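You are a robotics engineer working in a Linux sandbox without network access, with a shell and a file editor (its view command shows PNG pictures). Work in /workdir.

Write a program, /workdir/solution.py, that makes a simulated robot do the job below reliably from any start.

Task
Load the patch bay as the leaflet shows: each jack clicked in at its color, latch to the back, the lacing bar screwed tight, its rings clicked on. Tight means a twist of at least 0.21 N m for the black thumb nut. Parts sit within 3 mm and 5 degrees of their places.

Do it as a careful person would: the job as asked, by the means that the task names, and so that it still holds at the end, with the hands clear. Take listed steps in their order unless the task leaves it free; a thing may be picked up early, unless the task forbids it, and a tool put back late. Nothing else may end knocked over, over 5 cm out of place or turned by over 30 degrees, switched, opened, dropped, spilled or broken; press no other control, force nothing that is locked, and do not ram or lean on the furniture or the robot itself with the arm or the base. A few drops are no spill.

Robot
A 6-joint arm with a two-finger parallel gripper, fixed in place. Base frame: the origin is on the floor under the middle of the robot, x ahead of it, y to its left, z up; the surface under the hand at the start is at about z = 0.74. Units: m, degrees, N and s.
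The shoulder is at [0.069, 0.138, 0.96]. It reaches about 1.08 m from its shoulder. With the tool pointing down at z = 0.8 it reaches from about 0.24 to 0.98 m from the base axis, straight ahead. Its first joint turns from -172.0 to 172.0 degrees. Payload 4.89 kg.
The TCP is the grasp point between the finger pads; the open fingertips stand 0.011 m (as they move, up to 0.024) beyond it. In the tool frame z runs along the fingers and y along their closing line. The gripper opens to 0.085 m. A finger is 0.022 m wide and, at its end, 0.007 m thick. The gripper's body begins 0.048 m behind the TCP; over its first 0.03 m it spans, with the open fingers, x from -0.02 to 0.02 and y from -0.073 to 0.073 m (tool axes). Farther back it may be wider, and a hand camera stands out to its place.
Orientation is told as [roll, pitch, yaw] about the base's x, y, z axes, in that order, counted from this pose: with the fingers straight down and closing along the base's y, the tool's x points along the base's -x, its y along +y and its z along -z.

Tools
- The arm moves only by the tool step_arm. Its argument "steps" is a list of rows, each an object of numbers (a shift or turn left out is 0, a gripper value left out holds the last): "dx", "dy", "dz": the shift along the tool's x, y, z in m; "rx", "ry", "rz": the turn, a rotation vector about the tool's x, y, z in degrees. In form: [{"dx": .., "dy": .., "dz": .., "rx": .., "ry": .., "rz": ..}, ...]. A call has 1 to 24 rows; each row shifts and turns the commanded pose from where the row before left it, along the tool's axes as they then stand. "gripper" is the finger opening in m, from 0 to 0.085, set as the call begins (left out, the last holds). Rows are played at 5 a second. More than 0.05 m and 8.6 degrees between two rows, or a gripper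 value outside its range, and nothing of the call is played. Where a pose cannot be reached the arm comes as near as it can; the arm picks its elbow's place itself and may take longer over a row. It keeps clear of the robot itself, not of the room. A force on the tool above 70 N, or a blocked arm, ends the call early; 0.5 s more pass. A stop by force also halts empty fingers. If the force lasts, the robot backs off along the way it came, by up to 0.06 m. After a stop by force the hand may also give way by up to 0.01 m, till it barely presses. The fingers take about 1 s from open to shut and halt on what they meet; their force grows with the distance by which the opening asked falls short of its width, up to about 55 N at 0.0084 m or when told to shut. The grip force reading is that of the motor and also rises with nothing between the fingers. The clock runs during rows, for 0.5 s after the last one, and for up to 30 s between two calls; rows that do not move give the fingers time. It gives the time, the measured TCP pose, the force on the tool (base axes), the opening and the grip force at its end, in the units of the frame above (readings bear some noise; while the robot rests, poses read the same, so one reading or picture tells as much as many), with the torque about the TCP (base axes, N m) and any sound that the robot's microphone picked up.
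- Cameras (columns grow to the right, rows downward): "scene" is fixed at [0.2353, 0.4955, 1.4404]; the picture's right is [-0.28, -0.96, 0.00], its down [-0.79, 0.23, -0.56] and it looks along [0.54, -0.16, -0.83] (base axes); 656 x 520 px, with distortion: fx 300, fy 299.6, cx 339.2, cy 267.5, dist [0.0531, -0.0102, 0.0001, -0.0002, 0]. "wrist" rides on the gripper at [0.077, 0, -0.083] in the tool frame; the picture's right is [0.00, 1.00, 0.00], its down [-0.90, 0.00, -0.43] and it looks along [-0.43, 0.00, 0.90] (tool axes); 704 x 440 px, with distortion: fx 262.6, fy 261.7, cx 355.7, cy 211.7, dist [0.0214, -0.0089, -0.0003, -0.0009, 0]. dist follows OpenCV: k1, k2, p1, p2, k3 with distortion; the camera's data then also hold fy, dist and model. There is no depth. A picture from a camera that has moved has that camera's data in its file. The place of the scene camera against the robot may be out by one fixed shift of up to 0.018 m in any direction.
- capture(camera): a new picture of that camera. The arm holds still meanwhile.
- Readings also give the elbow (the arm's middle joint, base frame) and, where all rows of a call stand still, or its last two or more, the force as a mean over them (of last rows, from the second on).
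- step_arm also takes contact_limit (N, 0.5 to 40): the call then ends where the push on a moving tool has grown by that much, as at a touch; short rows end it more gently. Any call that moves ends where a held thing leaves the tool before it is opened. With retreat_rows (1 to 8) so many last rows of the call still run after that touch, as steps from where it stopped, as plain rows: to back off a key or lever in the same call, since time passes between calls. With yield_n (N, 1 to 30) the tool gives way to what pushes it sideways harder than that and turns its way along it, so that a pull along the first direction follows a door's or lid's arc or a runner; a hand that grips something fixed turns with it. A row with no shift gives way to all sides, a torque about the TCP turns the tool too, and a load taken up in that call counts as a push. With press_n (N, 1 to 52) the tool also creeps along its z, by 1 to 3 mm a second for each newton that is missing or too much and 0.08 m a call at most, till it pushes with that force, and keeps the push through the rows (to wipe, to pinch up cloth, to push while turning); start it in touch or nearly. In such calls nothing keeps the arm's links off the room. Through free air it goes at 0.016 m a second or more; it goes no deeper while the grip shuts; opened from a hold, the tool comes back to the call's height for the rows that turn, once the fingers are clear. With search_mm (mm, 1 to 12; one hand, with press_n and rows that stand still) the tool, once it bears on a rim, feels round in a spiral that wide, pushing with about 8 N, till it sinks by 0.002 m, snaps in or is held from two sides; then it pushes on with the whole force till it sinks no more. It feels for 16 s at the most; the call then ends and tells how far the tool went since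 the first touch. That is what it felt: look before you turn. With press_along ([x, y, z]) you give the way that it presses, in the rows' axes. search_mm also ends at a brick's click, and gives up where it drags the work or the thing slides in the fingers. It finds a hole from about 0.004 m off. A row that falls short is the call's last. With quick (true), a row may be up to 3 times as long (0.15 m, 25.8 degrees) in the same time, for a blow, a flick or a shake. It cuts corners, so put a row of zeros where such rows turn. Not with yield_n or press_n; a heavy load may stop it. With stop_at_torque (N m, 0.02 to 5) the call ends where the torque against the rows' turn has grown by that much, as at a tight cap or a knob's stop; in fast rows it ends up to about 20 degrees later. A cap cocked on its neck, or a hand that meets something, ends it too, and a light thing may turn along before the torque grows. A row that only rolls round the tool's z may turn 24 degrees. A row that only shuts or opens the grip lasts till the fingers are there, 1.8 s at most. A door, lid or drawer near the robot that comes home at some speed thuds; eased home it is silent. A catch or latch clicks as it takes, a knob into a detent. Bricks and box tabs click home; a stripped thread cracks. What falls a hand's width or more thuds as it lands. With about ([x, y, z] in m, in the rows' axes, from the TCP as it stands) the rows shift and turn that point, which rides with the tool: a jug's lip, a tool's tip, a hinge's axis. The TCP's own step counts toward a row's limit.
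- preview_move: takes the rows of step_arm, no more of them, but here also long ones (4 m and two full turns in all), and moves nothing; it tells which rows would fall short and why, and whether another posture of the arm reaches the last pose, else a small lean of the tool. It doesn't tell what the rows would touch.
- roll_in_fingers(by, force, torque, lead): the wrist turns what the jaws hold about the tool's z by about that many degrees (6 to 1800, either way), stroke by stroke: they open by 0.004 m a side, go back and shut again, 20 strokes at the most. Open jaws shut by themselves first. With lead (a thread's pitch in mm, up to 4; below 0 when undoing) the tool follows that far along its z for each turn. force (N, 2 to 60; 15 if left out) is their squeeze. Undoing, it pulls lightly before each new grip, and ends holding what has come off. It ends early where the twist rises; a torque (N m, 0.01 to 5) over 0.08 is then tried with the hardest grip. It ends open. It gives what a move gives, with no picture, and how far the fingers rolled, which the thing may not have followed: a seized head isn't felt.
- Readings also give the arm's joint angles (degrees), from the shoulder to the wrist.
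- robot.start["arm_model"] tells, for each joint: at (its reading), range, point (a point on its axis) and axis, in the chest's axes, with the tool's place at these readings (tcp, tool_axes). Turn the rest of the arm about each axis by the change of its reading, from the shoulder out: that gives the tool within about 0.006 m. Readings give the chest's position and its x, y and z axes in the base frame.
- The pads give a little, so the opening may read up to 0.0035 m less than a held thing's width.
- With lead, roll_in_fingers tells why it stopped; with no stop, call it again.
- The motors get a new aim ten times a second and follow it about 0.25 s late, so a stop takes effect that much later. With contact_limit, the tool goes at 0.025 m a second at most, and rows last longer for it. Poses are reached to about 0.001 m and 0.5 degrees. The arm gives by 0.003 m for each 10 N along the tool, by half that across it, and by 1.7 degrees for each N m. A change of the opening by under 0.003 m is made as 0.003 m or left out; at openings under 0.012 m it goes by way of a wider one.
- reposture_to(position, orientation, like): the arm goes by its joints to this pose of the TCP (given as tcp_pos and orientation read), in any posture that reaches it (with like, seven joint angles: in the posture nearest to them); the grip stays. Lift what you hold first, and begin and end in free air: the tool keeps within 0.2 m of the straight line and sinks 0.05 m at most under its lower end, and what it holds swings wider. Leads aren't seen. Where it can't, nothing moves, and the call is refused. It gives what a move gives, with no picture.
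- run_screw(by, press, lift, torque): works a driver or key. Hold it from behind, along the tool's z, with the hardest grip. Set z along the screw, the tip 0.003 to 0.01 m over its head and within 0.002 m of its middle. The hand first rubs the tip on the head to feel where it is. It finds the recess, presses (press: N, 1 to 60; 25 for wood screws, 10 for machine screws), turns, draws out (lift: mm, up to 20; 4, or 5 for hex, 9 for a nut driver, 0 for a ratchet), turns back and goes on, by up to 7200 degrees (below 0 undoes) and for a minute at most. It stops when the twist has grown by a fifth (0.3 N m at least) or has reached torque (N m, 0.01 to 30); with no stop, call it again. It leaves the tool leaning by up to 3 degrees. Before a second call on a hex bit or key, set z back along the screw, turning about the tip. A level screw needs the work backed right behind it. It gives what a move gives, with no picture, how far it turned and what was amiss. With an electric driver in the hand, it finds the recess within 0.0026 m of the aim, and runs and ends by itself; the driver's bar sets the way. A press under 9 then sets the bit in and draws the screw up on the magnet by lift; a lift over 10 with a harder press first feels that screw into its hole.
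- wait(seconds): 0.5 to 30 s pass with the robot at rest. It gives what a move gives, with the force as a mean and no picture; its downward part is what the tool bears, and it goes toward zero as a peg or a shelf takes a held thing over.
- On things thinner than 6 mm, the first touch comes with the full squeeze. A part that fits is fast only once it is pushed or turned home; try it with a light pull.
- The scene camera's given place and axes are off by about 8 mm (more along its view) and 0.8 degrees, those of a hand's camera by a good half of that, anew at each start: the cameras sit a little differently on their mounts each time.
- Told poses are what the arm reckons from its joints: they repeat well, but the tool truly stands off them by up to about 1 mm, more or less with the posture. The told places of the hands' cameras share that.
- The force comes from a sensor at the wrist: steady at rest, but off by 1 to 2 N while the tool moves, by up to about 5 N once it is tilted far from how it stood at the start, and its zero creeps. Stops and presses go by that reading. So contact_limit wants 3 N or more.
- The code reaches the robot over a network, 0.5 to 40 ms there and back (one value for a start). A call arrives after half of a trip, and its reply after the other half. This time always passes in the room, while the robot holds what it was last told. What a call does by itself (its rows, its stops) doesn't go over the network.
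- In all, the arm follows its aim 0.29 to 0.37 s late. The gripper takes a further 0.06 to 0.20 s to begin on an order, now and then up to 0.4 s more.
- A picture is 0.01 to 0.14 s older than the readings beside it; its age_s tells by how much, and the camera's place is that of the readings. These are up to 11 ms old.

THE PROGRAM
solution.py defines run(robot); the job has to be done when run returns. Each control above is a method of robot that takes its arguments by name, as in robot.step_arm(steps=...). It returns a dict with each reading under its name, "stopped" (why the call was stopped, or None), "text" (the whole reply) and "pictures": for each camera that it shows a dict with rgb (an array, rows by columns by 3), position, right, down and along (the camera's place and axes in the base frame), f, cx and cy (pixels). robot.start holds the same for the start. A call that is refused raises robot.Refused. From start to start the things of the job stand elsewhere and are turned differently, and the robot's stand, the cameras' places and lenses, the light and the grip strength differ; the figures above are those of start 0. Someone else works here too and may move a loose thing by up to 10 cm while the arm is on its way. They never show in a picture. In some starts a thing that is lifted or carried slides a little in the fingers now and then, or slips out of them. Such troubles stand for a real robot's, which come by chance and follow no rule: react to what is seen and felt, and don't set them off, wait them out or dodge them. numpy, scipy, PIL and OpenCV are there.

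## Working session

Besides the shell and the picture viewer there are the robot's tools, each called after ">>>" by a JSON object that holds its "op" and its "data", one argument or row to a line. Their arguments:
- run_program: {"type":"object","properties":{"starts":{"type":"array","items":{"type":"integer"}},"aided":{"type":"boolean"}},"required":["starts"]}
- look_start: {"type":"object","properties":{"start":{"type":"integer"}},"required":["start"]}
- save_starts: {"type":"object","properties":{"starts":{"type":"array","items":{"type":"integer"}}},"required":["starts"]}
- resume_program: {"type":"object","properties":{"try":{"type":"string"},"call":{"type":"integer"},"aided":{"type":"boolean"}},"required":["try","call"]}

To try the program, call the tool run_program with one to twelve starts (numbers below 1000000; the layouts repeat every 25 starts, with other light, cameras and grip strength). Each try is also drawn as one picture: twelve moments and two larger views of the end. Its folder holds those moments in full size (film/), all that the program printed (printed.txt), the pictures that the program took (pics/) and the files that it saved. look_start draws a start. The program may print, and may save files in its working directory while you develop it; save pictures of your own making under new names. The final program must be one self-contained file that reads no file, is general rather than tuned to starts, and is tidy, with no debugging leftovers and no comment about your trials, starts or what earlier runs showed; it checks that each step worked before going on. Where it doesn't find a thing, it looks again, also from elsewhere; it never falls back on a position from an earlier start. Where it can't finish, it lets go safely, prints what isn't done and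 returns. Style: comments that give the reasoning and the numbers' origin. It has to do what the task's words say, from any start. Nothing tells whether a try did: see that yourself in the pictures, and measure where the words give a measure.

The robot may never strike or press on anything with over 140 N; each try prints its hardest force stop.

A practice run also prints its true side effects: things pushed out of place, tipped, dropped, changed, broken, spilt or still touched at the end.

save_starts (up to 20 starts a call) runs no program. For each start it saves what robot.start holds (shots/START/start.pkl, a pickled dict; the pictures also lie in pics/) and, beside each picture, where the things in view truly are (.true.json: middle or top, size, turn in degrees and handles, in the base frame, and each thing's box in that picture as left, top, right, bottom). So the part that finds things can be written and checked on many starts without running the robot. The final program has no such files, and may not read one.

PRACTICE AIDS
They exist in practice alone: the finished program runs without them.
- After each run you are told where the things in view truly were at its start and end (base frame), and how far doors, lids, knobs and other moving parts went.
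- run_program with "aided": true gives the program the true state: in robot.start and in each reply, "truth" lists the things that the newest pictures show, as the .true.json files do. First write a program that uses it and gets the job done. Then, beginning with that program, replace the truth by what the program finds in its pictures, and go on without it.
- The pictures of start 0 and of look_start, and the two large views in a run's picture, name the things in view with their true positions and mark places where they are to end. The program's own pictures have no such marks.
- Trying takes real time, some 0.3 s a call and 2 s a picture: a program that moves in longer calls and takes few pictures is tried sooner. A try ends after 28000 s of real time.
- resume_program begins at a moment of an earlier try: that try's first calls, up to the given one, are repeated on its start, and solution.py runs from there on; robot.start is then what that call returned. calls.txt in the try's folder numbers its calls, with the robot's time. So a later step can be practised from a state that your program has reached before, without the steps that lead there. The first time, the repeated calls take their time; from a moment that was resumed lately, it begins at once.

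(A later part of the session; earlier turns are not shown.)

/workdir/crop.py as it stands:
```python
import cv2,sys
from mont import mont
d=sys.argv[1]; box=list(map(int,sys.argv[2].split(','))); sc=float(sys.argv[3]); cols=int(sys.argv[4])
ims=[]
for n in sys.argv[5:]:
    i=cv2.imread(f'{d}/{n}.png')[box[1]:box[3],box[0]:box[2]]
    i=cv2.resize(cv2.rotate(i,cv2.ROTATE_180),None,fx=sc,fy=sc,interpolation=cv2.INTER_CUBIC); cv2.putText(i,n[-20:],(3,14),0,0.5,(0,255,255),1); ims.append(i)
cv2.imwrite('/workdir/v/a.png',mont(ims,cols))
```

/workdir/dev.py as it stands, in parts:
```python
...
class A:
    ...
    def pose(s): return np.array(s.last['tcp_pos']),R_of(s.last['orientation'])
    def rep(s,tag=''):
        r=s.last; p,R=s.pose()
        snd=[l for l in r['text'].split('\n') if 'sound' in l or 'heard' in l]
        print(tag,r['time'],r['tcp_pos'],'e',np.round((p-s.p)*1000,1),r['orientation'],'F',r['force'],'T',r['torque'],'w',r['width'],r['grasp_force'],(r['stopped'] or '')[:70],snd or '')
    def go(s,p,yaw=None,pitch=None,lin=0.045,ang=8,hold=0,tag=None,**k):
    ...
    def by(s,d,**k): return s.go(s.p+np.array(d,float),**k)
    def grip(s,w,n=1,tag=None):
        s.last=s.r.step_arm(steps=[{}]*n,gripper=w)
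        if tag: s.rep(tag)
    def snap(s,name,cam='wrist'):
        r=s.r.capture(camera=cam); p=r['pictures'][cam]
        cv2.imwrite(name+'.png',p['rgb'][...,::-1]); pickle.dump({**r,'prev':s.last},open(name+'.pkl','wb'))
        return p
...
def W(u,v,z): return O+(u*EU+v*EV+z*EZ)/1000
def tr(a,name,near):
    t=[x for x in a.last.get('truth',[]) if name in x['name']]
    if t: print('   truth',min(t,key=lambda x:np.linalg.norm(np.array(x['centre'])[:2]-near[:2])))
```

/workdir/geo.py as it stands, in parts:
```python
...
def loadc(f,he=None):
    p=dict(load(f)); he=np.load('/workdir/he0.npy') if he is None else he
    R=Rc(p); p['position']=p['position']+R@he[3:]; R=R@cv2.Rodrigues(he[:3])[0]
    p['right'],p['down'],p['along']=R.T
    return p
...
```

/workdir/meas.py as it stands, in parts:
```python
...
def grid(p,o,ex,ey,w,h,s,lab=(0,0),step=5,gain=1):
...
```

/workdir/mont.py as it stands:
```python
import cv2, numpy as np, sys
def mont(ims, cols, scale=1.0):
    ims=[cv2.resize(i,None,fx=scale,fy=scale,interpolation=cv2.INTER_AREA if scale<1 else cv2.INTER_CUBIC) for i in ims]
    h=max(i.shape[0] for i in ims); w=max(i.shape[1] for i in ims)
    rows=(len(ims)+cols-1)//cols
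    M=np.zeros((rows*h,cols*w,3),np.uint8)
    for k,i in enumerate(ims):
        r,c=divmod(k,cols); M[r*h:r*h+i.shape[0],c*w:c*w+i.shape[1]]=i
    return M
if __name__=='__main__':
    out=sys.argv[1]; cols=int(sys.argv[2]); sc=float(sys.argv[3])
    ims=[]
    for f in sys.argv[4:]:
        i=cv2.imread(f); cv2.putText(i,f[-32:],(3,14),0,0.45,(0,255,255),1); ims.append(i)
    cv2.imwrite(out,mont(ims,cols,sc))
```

View /workdir/v/a.png

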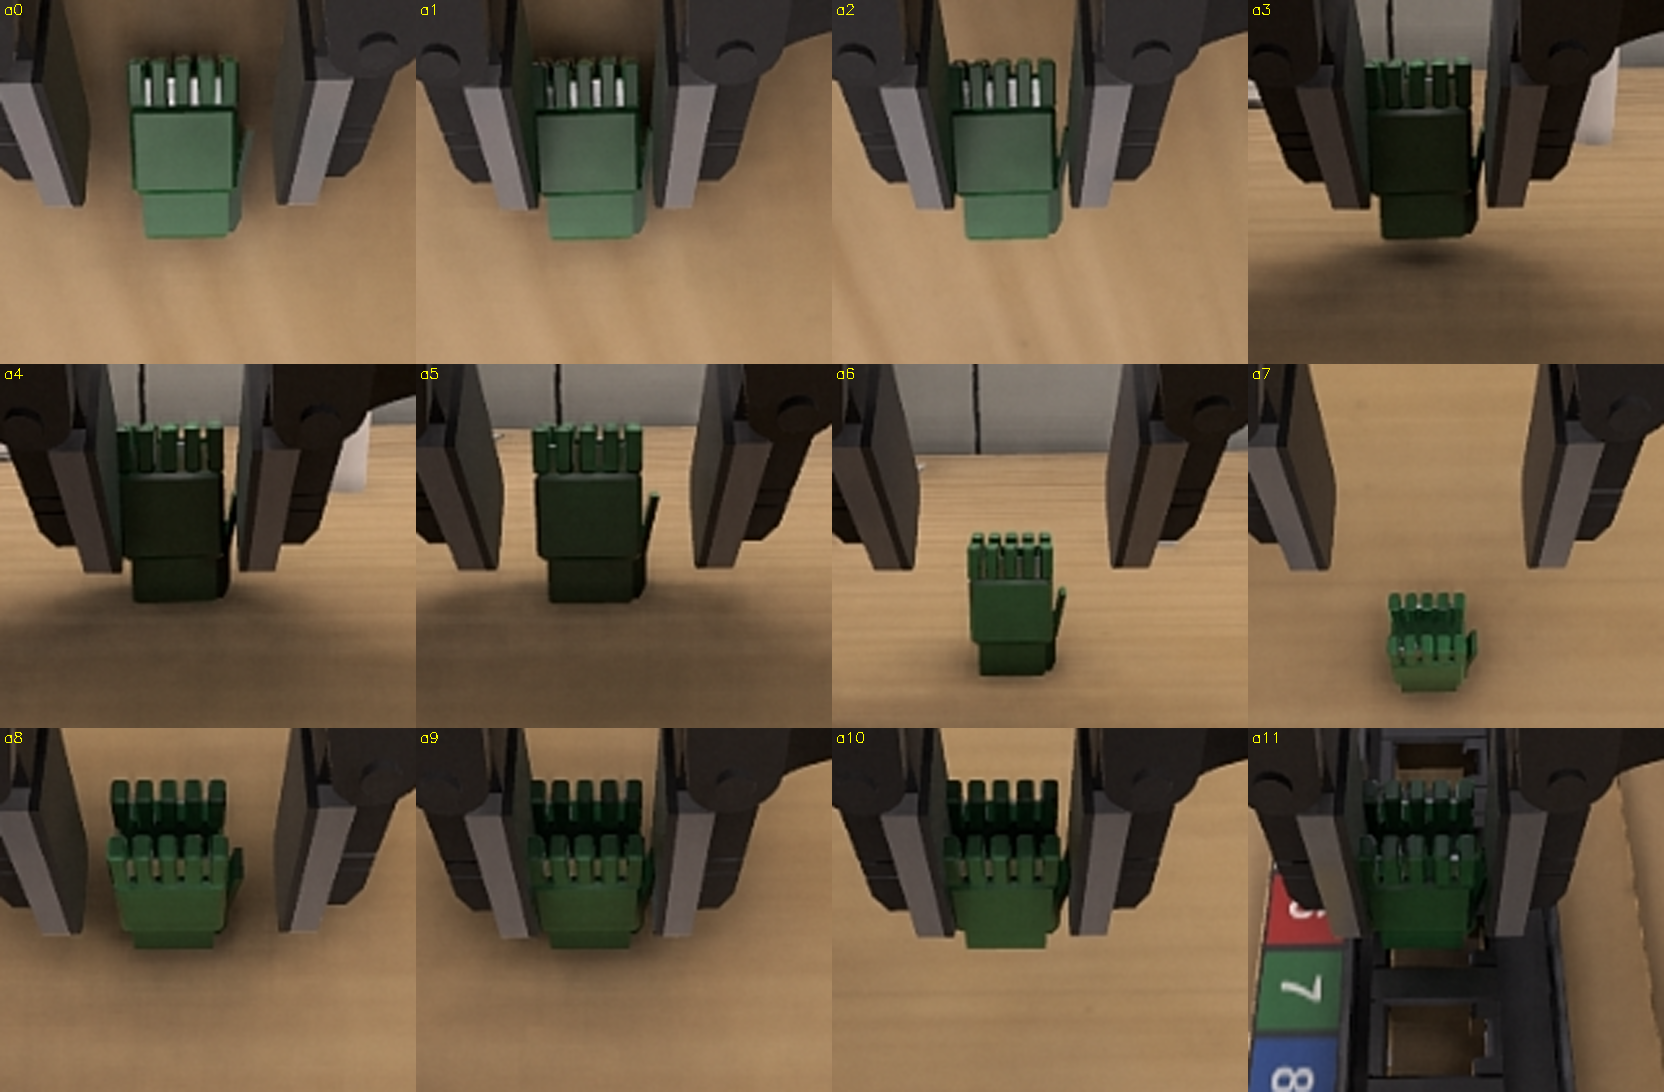

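```bash
cd /workdir; cat > solution.py <<'E'
import sys; sys.path.insert(0,'/workdir')
from dev import *
def run(robot):
    a=A(robot); a.yaw=90; a.pitch=0
    a.go(W(12.7,33.8,40+34.5+3),90,0,hold=2,tag='over port')
    for i in range(22):
        a.by([0,0,-0.001],hold=1); a.rep(str(i))
        if 'click' in a.last['text']: print(a.last['text'],a.last.keys())
        if a.last['force'][2]>45: break
    a.snap('a0'); tr(a,'green',a.p)
    a.go(a.pose()[0],hold=1,tag='relax')
    a.by([0,0,0.002],hold=1,tag='pull')
    a.by([0,0,-0.002],hold=1,tag='back')
    a.grip(0.03,tag='open'); a.by([0,0,0.04],hold=1); a.snap('a1'); tr(a,'green',a.p)
E
```

```text
(no output)
```

>>> {"op": "resume_program", "data": {
  "try": "runs/008_start0",
  "call": 30,
  "aided": true
}}

```text
start 0: the program ran to its end; ended at 62 s after 30 calls; force stops 0; side effects: none; picture: runs/009_start0/film.png
truly, at the start (base frame, m): lacing bar middle [0.747, 0.482, 0.748], turned -83.0 degrees; bar spacer middle [0.465, 0.464, 0.761], turned -88.0 degrees; bar spacer middle [0.68, -0.062, 0.761], turned -142.0 degrees; blue network jack middle [0.474, 0.229, 0.748], turned -103.0 degrees; blue network jack middle [0.546, 0.727, 0.748], turned 66.0 degrees; yellow network jack middle [0.452, 0.622, 0.748], turned 46.0 degrees; blue network jack middle [0.544, 0.449, 0.748], turned 119.0 degrees; cream coax coupler middle [0.465, 0.41, 0.748], turned -43.0 degrees; red network jack middle [0.421, 0.205, 0.748], turned -114.0 degrees; green network jack middle [0.523, 0.337, 0.748], turned -105.0 degrees; blue network jack middle [0.38, 0.665, 0.748], turned -179.0 degrees; yellow network jack middle [0.55, 0.562, 0.748], turned -134.0 degrees; cream coax coupler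 middle [0.468, 0.685, 0.748], turned 59.0 degrees; red network jack middle [0.456, 0.123, 0.748], turned 114.0 degrees; green network jack middle [0.53, 0.194, 0.748], turned -106.0 degrees; black thumb nut middle [0.655, 0.72, 0.749], turned -120.0 degrees
truly, at the end (base frame, m): lacing bar middle [0.747, 0.482, 0.748], turned -83.0 degrees; bar spacer middle [0.465, 0.464, 0.761], turned -88.0 degrees; bar spacer middle [0.68, -0.062, 0.761], turned -142.0 degrees; blue network jack middle [0.474, 0.229, 0.748], turned -103.0 degrees; blue network jack middle [0.546, 0.727, 0.748], turned 66.0 degrees; yellow network jack middle [0.452, 0.622, 0.748], turned 46.0 degrees; blue network jack middle [0.544, 0.449, 0.748], turned 119.0 degrees; cream coax coupler middle [0.465, 0.41, 0.748], turned -43.0 degrees; red network jack middle [0.421, 0.205, 0.748], turned -114.0 degrees; green network jack middle [0.647, 0.388, 0.789], turned -89.0 degrees; blue network jack middle [0.38, 0.665, 0.748], turned -179.0 degrees; yellow network jack middle [0.55, 0.562, 0.748], turned -134.0 degrees; cream coax coupler middle [0.468, 0.685, 0.748], turned 59.0 degrees; red network jack middle [0.456, 0.123, 0.748], turned 114.0 degrees; green network jack middle [0.53, 0.194, 0.748], turned -106.0 degrees; black thumb nut middle [0.655, 0.72, 0.749], turned -120.0 degrees
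.5  
15 49.9 [0.645, 0.3876, 0.8134] e [-0.5  0.   9.7] [-0.4, -0.3, 89.8] F [-6.2, -3.2, 23.2] T [-0.02, 0.17, 0.02] w 0.0226 54.5  
go 50.9 [0.645, 0.3876, 0.8134] e [-0.5  0.  10.7] [-0.4, -0.3, 89.8] F [-7.2, -3.7, 24.9] T [0.02, 0.16, 0.02] w 0.0226 54.9  
16 50.9 [0.645, 0.3876, 0.8134] e [-0.5  0.  10.7] [-0.4, -0.3, 89.8] F [-7.2, -3.7, 24.9] T [0.02, 0.16, 0.02] w 0.0226 54.9  
go 52.0 [0.6449, 0.3877, 0.8133] e [-0.6  0.1 11.6] [-0.4, -0.1, 89.9] F [-8.2, -3.3, 27.7] T [0.05, 0.14, -0.01] w 0.0226 54.9  
17 52.0 [0.6449, 0.3877, 0.8133] e [-0.6  0.1 11.6] [-0.4, -0.1, 89.9] F [-8.2, -3.3, 27.7] T [0.05, 0.14, -0.01] w 0.0226 54.9  
go 53.1 [0.6449, 0.3878, 0.8132] e [-0.6  0.2 12.5] [-0.3, -0.1, 90.0] F [-10.8, -3.6, 30.5] T [0.07, 0.17, 0.02] w 0.0226 54.8  
18 53.1 [0.6449, 0.3878, 0.8132] e [-0.6  0.2 12.5] [-0.3, -0.1, 90.0] F [-10.8, -3.6, 30.5] T [0.07, 0.17, 0.02] w 0.0226 54.8  
go 54.2 [0.645, 0.3878, 0.8132] e [-0.5  0.2 13.5] [-0.2, -0.1, 90.0] F [-10.0, -3.2, 32.3] T [-0.03, 0.4, 0.07] w 0.0226 54.8  
19 54.2 [0.645, 0.3878, 0.8132] e [-0.5  0.2 13.5] [-0.2, -0.1, 90.0] F [-10.0, -3.2, 32.3] T [-0.03, 0.4, 0.07] w 0.0226 54.8  
go 55.3 [0.645, 0.3878, 0.8132] e [-0.5  0.2 14.5] [-0.1, -0.1, 90.1] F [-11.0, -3.6, 35.1] T [-0.04, 0.43, 0.06] w 0.0226 54.3  
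20 55.3 [0.645, 0.3878, 0.8132] e [-0.5  0.2 14.5] [-0.1, -0.1, 90.1] F [-11.0, -3.6, 35.1] T [-0.04, 0.43, 0.06] w 0.0226 54.3  
go 56.3 [0.645, 0.3878, 0.8132] e [-0.5  0.2 15.5] [-0.1, -0.1, 90.1] F [-11.1, -3.8, 37.0] T [-0.03, 0.49, 0.07] w 0.0226 54.4  
21 56.3 [0.645, 0.3878, 0.8132] e [-0.5  0.2 15.5] [-0.1, -0.1, 90.1] F [-11.1, -3.8, 37.0] T [-0.03, 0.49, 0.07] w 0.0226 54.4  
   truth {'name': 'green network jack', 'centre': [0.646, 0.389, 0.795], 'size': [0.017, 0.023, 0.033], 'yaw': -90.0, 'tilt': 1, 'foot_top_z': [0.779, 0.812]}
relax 57.5 [0.645, 0.3879, 0.8132] e [0.  0.1 0. ] [-0.1, 0.1, 89.9] F [-0.4, 0.2, 4.9] T [0.05, 0.13, 0.02] w 0.0226 54.6  
pull 58.5 [0.6449, 0.3878, 0.8132] e [0. 0. 0.] [-0.1, 0.2, 89.9] F [0.2, -0.5, 0.1] T [0.07, 0.01, 0.0] w 0.0226 55.0  
back 59.6 [0.6449, 0.3878, 0.8132] e [0. 0. 0.] [-0.1, 0.1, 89.9] F [0.2, -0.4, 3.0] T [0.03, 0.06, 0.01] w 0.0226 54.9  
open 60.9 [0.645, 0.3878, 0.8111] e [ 0.1  0.  -2.1] [-0.1, 0.1, 89.9] F [0.5, 0.2, 0.4] T [-0.03, 0.05, 0.01] w 0.0304 0.1  
   truth {'name': 'green network jack', 'centre': [0.647, 0.388, 0.789], 'size': [0.017, 0.023, 0.033], 'yaw': -89.0, 'tilt': 0, 'foot_top_z': [0.772, 0.805]}
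```

```bash
cd /workdir; grep -v '^go' runs/009_start0/printed.txt | head -16 | cut -c1-140;  python3 crop.py runs/009_start0 270,130,430,310 4 4 a0 a1; python3 - <<'E'
from meas import *
p=loadc('runs/009_start0/a1.pkl')
im=np.hstack([grid(p,W(12,33,z),-EV*-1,-EU,36,36,0.05,(33,-12),step=2,gain=1.7) for z in (64.7,)])
cv2.imwrite('v/a.png',mont([cv2.imread('v/a.png')[:,:640],cv2.imread('v/a.png')[:,640:1280],im],3))
E
```

```text
over port 32.5 [0.6457, 0.3875, 0.8181] e [ 0.2 -0.1  0.5] [0.0, -0.1, 89.8] F [0.6, -0.1, -0.3] T [0.0, 0.06, 0.0] w 0.0226 55.1  
0 33.6 [0.6458, 0.3877, 0.8169] e [0.2 0.1 0.2] [0.0, -0.1, 89.8] F [0.8, -0.5, 0.3] T [0.06, 0.08, -0.01] w 0.0226 55.2  
1 34.7 [0.6458, 0.3877, 0.816] e [0.2 0.1 0.2] [0.0, -0.1, 90.3] F [0.8, -0.6, 0.1] T [0.07, 0.09, 0.01] w 0.0226 54.6  
2 35.8 [0.6457, 0.3875, 0.8149] e [ 0.1 -0.1  0.1] [0.0, -0.1, 90.3] F [1.4, -0.1, -0.3] T [0.01, 0.18, 0.02] w 0.0226 54.6  
3 36.9 [0.6455, 0.3875, 0.8139] e [-0.1 -0.1  0.1] [0.0, -0.1, 90.3] F [1.0, 0.2, -0.1] T [-0.05, 0.13, 0.0] w 0.0226 54.5  
4 38.0 [0.6455, 0.3876, 0.8137] e [-0.1  0.   0.6] [-0.1, -0.1, 89.8] F [0.0, -0.3, 2.2] T [0.03, 0.08, 0.01] w 0.0226 54.9  
5 39.0 [0.6455, 0.3876, 0.8137] e [0. 0. 0.] [-0.1, -0.1, 89.8] F [-0.2, -0.4, 4.6] T [-0.02, 0.13, 0.0] w 0.0226 54.9  
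6 40.1 [0.6454, 0.3876, 0.8137] e [-0.1  0.   1. ] [-0.1, -0.2, 89.8] F [-1.2, -1.1, 7.0] T [0.02, 0.08, 0.01] w 0.0226 54.8  
7 41.2 [0.6454, 0.3876, 0.8137] e [-0.1  0.   2. ] [-0.2, -0.2, 89.8] F [-1.7, -1.0, 8.7] T [-0.02, 0.11, 0.02] w 0.0226 54.3  
8 42.3 [0.6454, 0.3876, 0.8137] e [-0.1  0.   3. ] [-0.2, -0.2, 89.8] F [-1.5, -1.1, 8.7] T [0.01, 0.15, 0.0] w 0.0226 54.6  
9 43.4 [0.6453, 0.3876, 0.8136] e [-0.2  0.   3.9] [-0.2, -0.2, 89.8] F [-2.5, -1.5, 10.9] T [0.01, 0.11, 0.01] w 0.0226 54.9  
10 44.4 [0.6453, 0.3876, 0.8136] e [-0.2  0.   4.9] [-0.2, -0.2, 89.8] F [-3.0, -1.9, 12.8] T [0.03, 0.13, 0.01] w 0.0226 55.3  
11 45.5 [0.6453, 0.3876, 0.8136] e [-0.2  0.   5.9] [-0.2, -0.2, 89.8] F [-3.7, -2.1, 15.0] T [0.0, 0.13, 0.01] w 0.0226 54.9  
12 46.6 [0.6452, 0.3876, 0.8135] e [-0.3  0.   6.8] [-0.3, -0.2, 89.8] F [-4.4, -2.5, 16.8] T [0.02, 0.14, 0.01] w 0.0226 54.6  
13 47.7 [0.6452, 0.3876, 0.8135] e [-0.3  0.   7.8] [-0.3, -0.2, 89.8] F [-5.1, -2.4, 19.2] T [-0.04, 0.14, 0.0] w 0.0226 54.2  
14 48.8 [0.6451, 0.3876, 0.8134] e [-0.4  0.   8.7] [-0.3, -0.3, 89.8] F [-5.7, -2.9, 21.1] T [0.01, 0.15, 0.01] w 0.0226 54.4  
```

View /workdir/v/a.png

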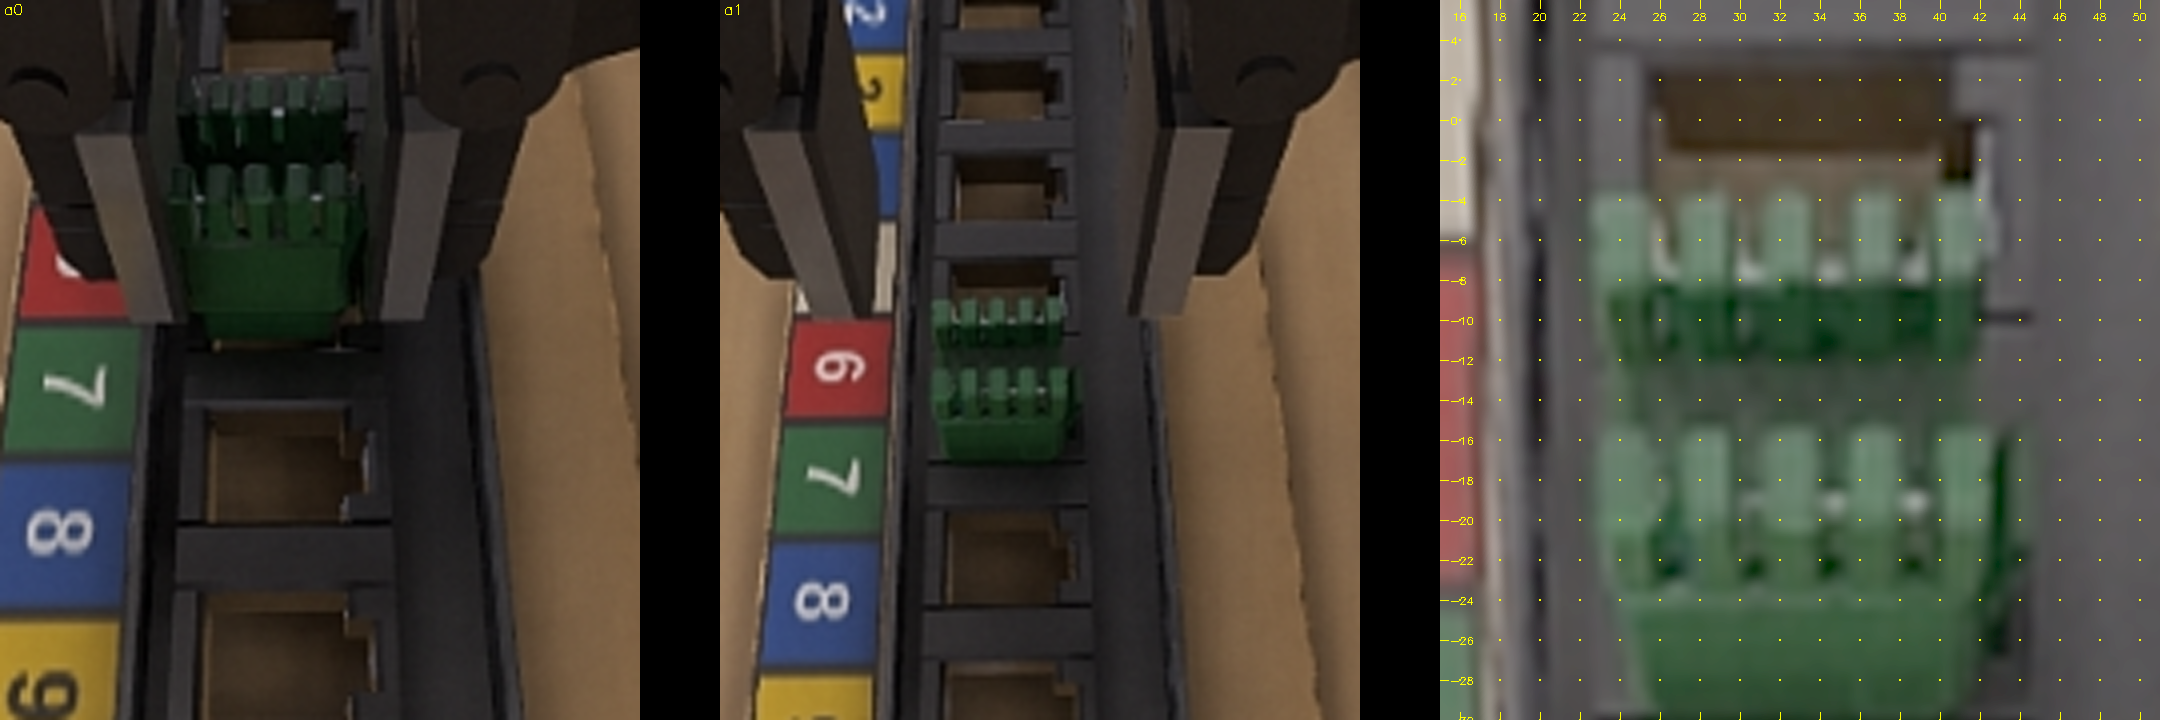

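```bash
cd /workdir; sed -i 's/if tag is not None or s.last\[.stopped.\] or np.linalg.norm(s.pose()\[0\]-s.p)>0.003: s.rep(tag or .go.)/if tag is not None: s.rep(tag)/' dev.py; cat > solution.py <<'E'
import sys; sys.path.insert(0,'/workdir')
from dev import *
def run(robot):
    a=A(robot); a.yaw=90; a.pitch=0
    def L(): return np.round(np.array([EU,EV,EZ])@(a.pose()[0]-O)*1000,1)
    for u,v in [(12.7,33.8),(13.2,33.8),(13.7,33.8),(14.2,33.8),(14.7,33.8),(13.5,33),(13.5,33.4),(13.5,34.3),(13.5,34.8),(13.5,35.3)]:
        a.go(W(u,v,40+34.5+3),90,0,hold=1)
        a.go(W(u,v,40+34.5+1),hold=1); l0=L()
        a.by([0,0,-0.006],lin=0.001,contact_limit=5,hold=1); print(u,v,l0,L(),a.last['force'])
        a.by([0,0,0.008])
    a.go(W(12,35,40+34.5+2),90,0,hold=1)
    a.by([0,0,-0.006],lin=0.001,contact_limit=3,tag='touch')
    a.last=robot.step_arm(steps=[{}]*3,press_n=25,search_mm=3); print(a.last['text']); print(L()); print(a.last.keys())
    a.snap('a0'); tr(a,'green',a.p)
    a.last=robot.step_arm(steps=[{}]*5,press_n=45); a.rep('press45'); print(L())
    a.last=robot.step_arm(steps=[{}]*2); a.rep('still')
    a.p,a.R=a.pose()
    a.by([0,0,0.001],hold=1,tag='pull'); a.by([0,0,0.002],hold=1,tag='pull')
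    a.grip(0.03,tag='open'); a.by([0,0,0.04],hold=1,tag='up'); a.snap('a1'); tr(a,'green',a.p)
E
```

```text
(no output)
```

>>> {"op": "resume_program", "data": {
  "try": "runs/008_start0",
  "call": 30,
  "aided": true
}}

```text
start 0: the program ran to its end; ended at 97 s after 51 calls; force stops 0; side effects: none; picture: runs/010_start0/film.png
truly, at the start (base frame, m): lacing bar middle [0.747, 0.482, 0.748], turned -83.0 degrees; bar spacer middle [0.465, 0.464, 0.761], turned -88.0 degrees; bar spacer middle [0.68, -0.062, 0.761], turned -142.0 degrees; blue network jack middle [0.474, 0.229, 0.748], turned -103.0 degrees; blue network jack middle [0.546, 0.727, 0.748], turned 66.0 degrees; yellow network jack middle [0.452, 0.622, 0.748], turned 46.0 degrees; blue network jack middle [0.544, 0.449, 0.748], turned 119.0 degrees; cream coax coupler middle [0.465, 0.41, 0.748], turned -43.0 degrees; red network jack middle [0.421, 0.205, 0.748], turned -114.0 degrees; green network jack middle [0.523, 0.337, 0.748], turned -105.0 degrees; blue network jack middle [0.38, 0.665, 0.748], turned -179.0 degrees; yellow network jack middle [0.55, 0.562, 0.748], turned -134.0 degrees; cream coax coupler middle [0.468, 0.685, 0.748], turned 59.0 degrees; red network jack middle [0.456, 0.123, 0.748], turned 114.0 degrees; green network jack middle [0.53, 0.194, 0.748], turned -106.0 degrees; black thumb nut middle [0.655, 0.72, 0.749], turned -120.0 degrees
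truly, at the end (base frame, m): lacing bar middle [0.747, 0.482, 0.748], turned -83.0 degrees; bar spacer middle [0.465, 0.464, 0.761], turned -88.0 degrees; bar spacer middle [0.68, -0.062, 0.761], turned -142.0 degrees; blue network jack middle [0.474, 0.229, 0.748], turned -103.0 degrees; blue network jack middle [0.546, 0.727, 0.748], turned 66.0 degrees; yellow network jack middle [0.452, 0.622, 0.748], turned 46.0 degrees; blue network jack middle [0.544, 0.449, 0.748], turned 119.0 degrees; cream coax coupler middle [0.465, 0.41, 0.748], turned -43.0 degrees; red network jack middle [0.421, 0.205, 0.748], turned -114.0 degrees; green network jack middle [0.647, 0.388, 0.788], turned -90.0 degrees; blue network jack middle [0.38, 0.665, 0.748], turned -179.0 degrees; yellow network jack middle [0.55, 0.562, 0.748], turned -134.0 degrees; cream coax coupler middle [0.468, 0.685, 0.748], turned 59.0 degrees; red network jack middle [0.456, 0.123, 0.748], turned 114.0 degrees; green network jack middle [0.53, 0.194, 0.748], turned -106.0 degrees; black thumb nut middle [0.655, 0.72, 0.749], turned -120.0 degrees
6 75.4] [13.1 34.7 69.2] [0.7, 0.0, 0.0]
13.5 35.3 [13.1 35.1 76.1] [13.7 35.1 72.5] [0.7, 0.1, 0.4]
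touch 84.1 [0.647, 0.3877, 0.813] e [ 0.3 -0.5  0. ] [0.1, 0.2, 90.1] F [0.1, -0.8, -0.3] T [0.06, 0.0, -0.01] w 0.0226 54.3 stopped in row 6: the force on the tool changed by as much as was aske 
time: 89.0
tcp_pos: [0.6462, 0.3869, 0.8055]
orientation: [0.2, -0.1, 90.1]
force: [0.6, -0.7, 2.9]
mean force: [-2.24, -1.87, 8.58]
torque: [0.04, 0.11, 0.01]
width: 0.0226
grasp_force: 55.0
joint angles: [22.4, 40.6, 0.0, 86.3, 126.7, 89.9, -67.7]
elbow: [0.313, 0.1118, 1.283]
joints allow a turn about the tool's z of: [240.0, -100.0]
the tool went since the first touch: [-0.0007, -0.0008, -0.0074]
chest position: [0.0, -0.0002, 0.96]
chest axes: [[1.0, 0.0, 0.0], [0.0, 1.0, 0.0001], [0.0, -0.0001, 1.0]]
heard: snap
stopped in row 3: it sank and bears again, or is held from two sides; the commanded pose is now the measured one
[13.4 34.6 65.5]
dict_keys(['stopped', 'text', 'time', 'tcp_pos', 'orientation', 'force', 'mean force', 'torque', 'width', 'grasp_force', 'joint angles', 'elbow', "joints allow a turn about the tool's z of", 'the tool went since the first touch', 'chest position', 'chest axes', 'heard', 'stopped in row 3', 'truth', 'pictures'])
   truth {'name': 'green network jack', 'centre': [0.647, 0.388, 0.788], 'size': [0.017, 0.023, 0.033], 'yaw': -90.0, 'tilt': 0, 'foot_top_z': [0.771, 0.804]}
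press45 90.7 [0.6462, 0.3868, 0.8054] e [-0.5 -1.4 -7.6] [0.1, -0.2, 90.3] F [-10.4, -6.0, 45.0] T [-0.03, 0.48, 0.08] w 0.0226 54.9  
[13.5 34.6 65.4]
still 91.8 [0.6462, 0.3869, 0.8054] e [-0.5 -1.3 -7.6] [0.1, -0.2, 90.3] F [-10.4, -5.6, 45.0] T [-0.1, 0.46, 0.08] w 0.0226 54.9  
pull 92.9 [0.6462, 0.3869, 0.8053] e [ 0.   0.  -1.1] [0.1, 0.0, 90.1] F [-10.0, -5.4, 42.9] T [0.03, 0.4, 0.17] w 0.0226 54.5  
pull 94.0 [0.6462, 0.3869, 0.8053] e [ 0.   0.  -3.1] [0.2, 0.0, 90.0] F [-8.8, -4.9, 38.7] T [0.03, 0.42, 0.12] w 0.0226 55.0  
open 96.1 [0.6462, 0.3869, 0.8053] e [ 0.   0.  -3.1] [0.2, 0.0, 90.1] F [0.4, 0.5, 0.0] T [-0.07, 0.04, -0.02] w 0.0304 0.1  
off 97.2 [0.6463, 0.3868, 0.8274] e [  0.1  -0.1 -21. ] [0.2, 0.0, 90.1] F [0.7, -0.3, 0.0] T [0.03, 0.06, -0.03] w 0.0304 0.1  
up 97.2 [0.6463, 0.3868, 0.8274] e [0. 0. 0.] [0.2, 0.0, 90.1] F [0.7, -0.3, 0.0] T [0.03, 0.06, -0.03] w 0.0304 0.1  
   truth {'name': 'green network jack', 'centre': [0.647, 0.388, 0.788], 'size': [0.017, 0.023, 0.033], 'yaw': -90.0, 'tilt': 0, 'foot_top_z': [0.771, 0.804]}
```

```bash
cd /workdir; head -14 runs/010_start0/printed.txt | cut -c1-170
```

```text
12.7 33.8 [12.8 34.2 76. ] [12.8 34.1 73.4] [1.2, -0.5, 0.4]
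13.2 33.8 [12.9 33.9 75.5] [13.  34.1 72.8] [0.6, -0.8, 0.2]
13.7 33.8 [14.  33.8 75.4] [13.6 34.3 69.6] [1.0, 0.1, 0.1]
14.2 33.8 [14.3 33.9 75.5] [14.4 33.9 73.7] [0.5, -0.4, 0.0]
14.7 33.8 [14.3 33.8 75.3] [14.3 33.7 73.6] [0.7, 0.0, -0.1]
13.5 33 [13.2 33.1 75.1] [13.1 34.  72.7] [1.4, 0.1, 0.3]
13.5 33.4 [13.2 33.9 75.7] [13.2 34.  69.7] [1.3, -0.8, -0.4]
13.5 34.3 [13.5 35.  75.6] [13.2 34.9 69.4] [1.0, -0.2, -0.6]
13.5 34.8 [13.1 34.6 75.4] [13.1 34.7 69.2] [0.7, 0.0, 0.0]
13.5 35.3 [13.1 35.1 76.1] [13.7 35.1 72.5] [0.7, 0.1, 0.4]
touch 84.1 [0.647, 0.3877, 0.813] e [ 0.3 -0.5  0. ] [0.1, 0.2, 90.1] F [0.1, -0.8, -0.3] T [0.06, 0.0, -0.01] w 0.0226 54.3 stopped in row 6: the force on the tool chang
time: 89.0
tcp_pos: [0.6462, 0.3869, 0.8055]
orientation: [0.2, -0.1, 90.1]
```

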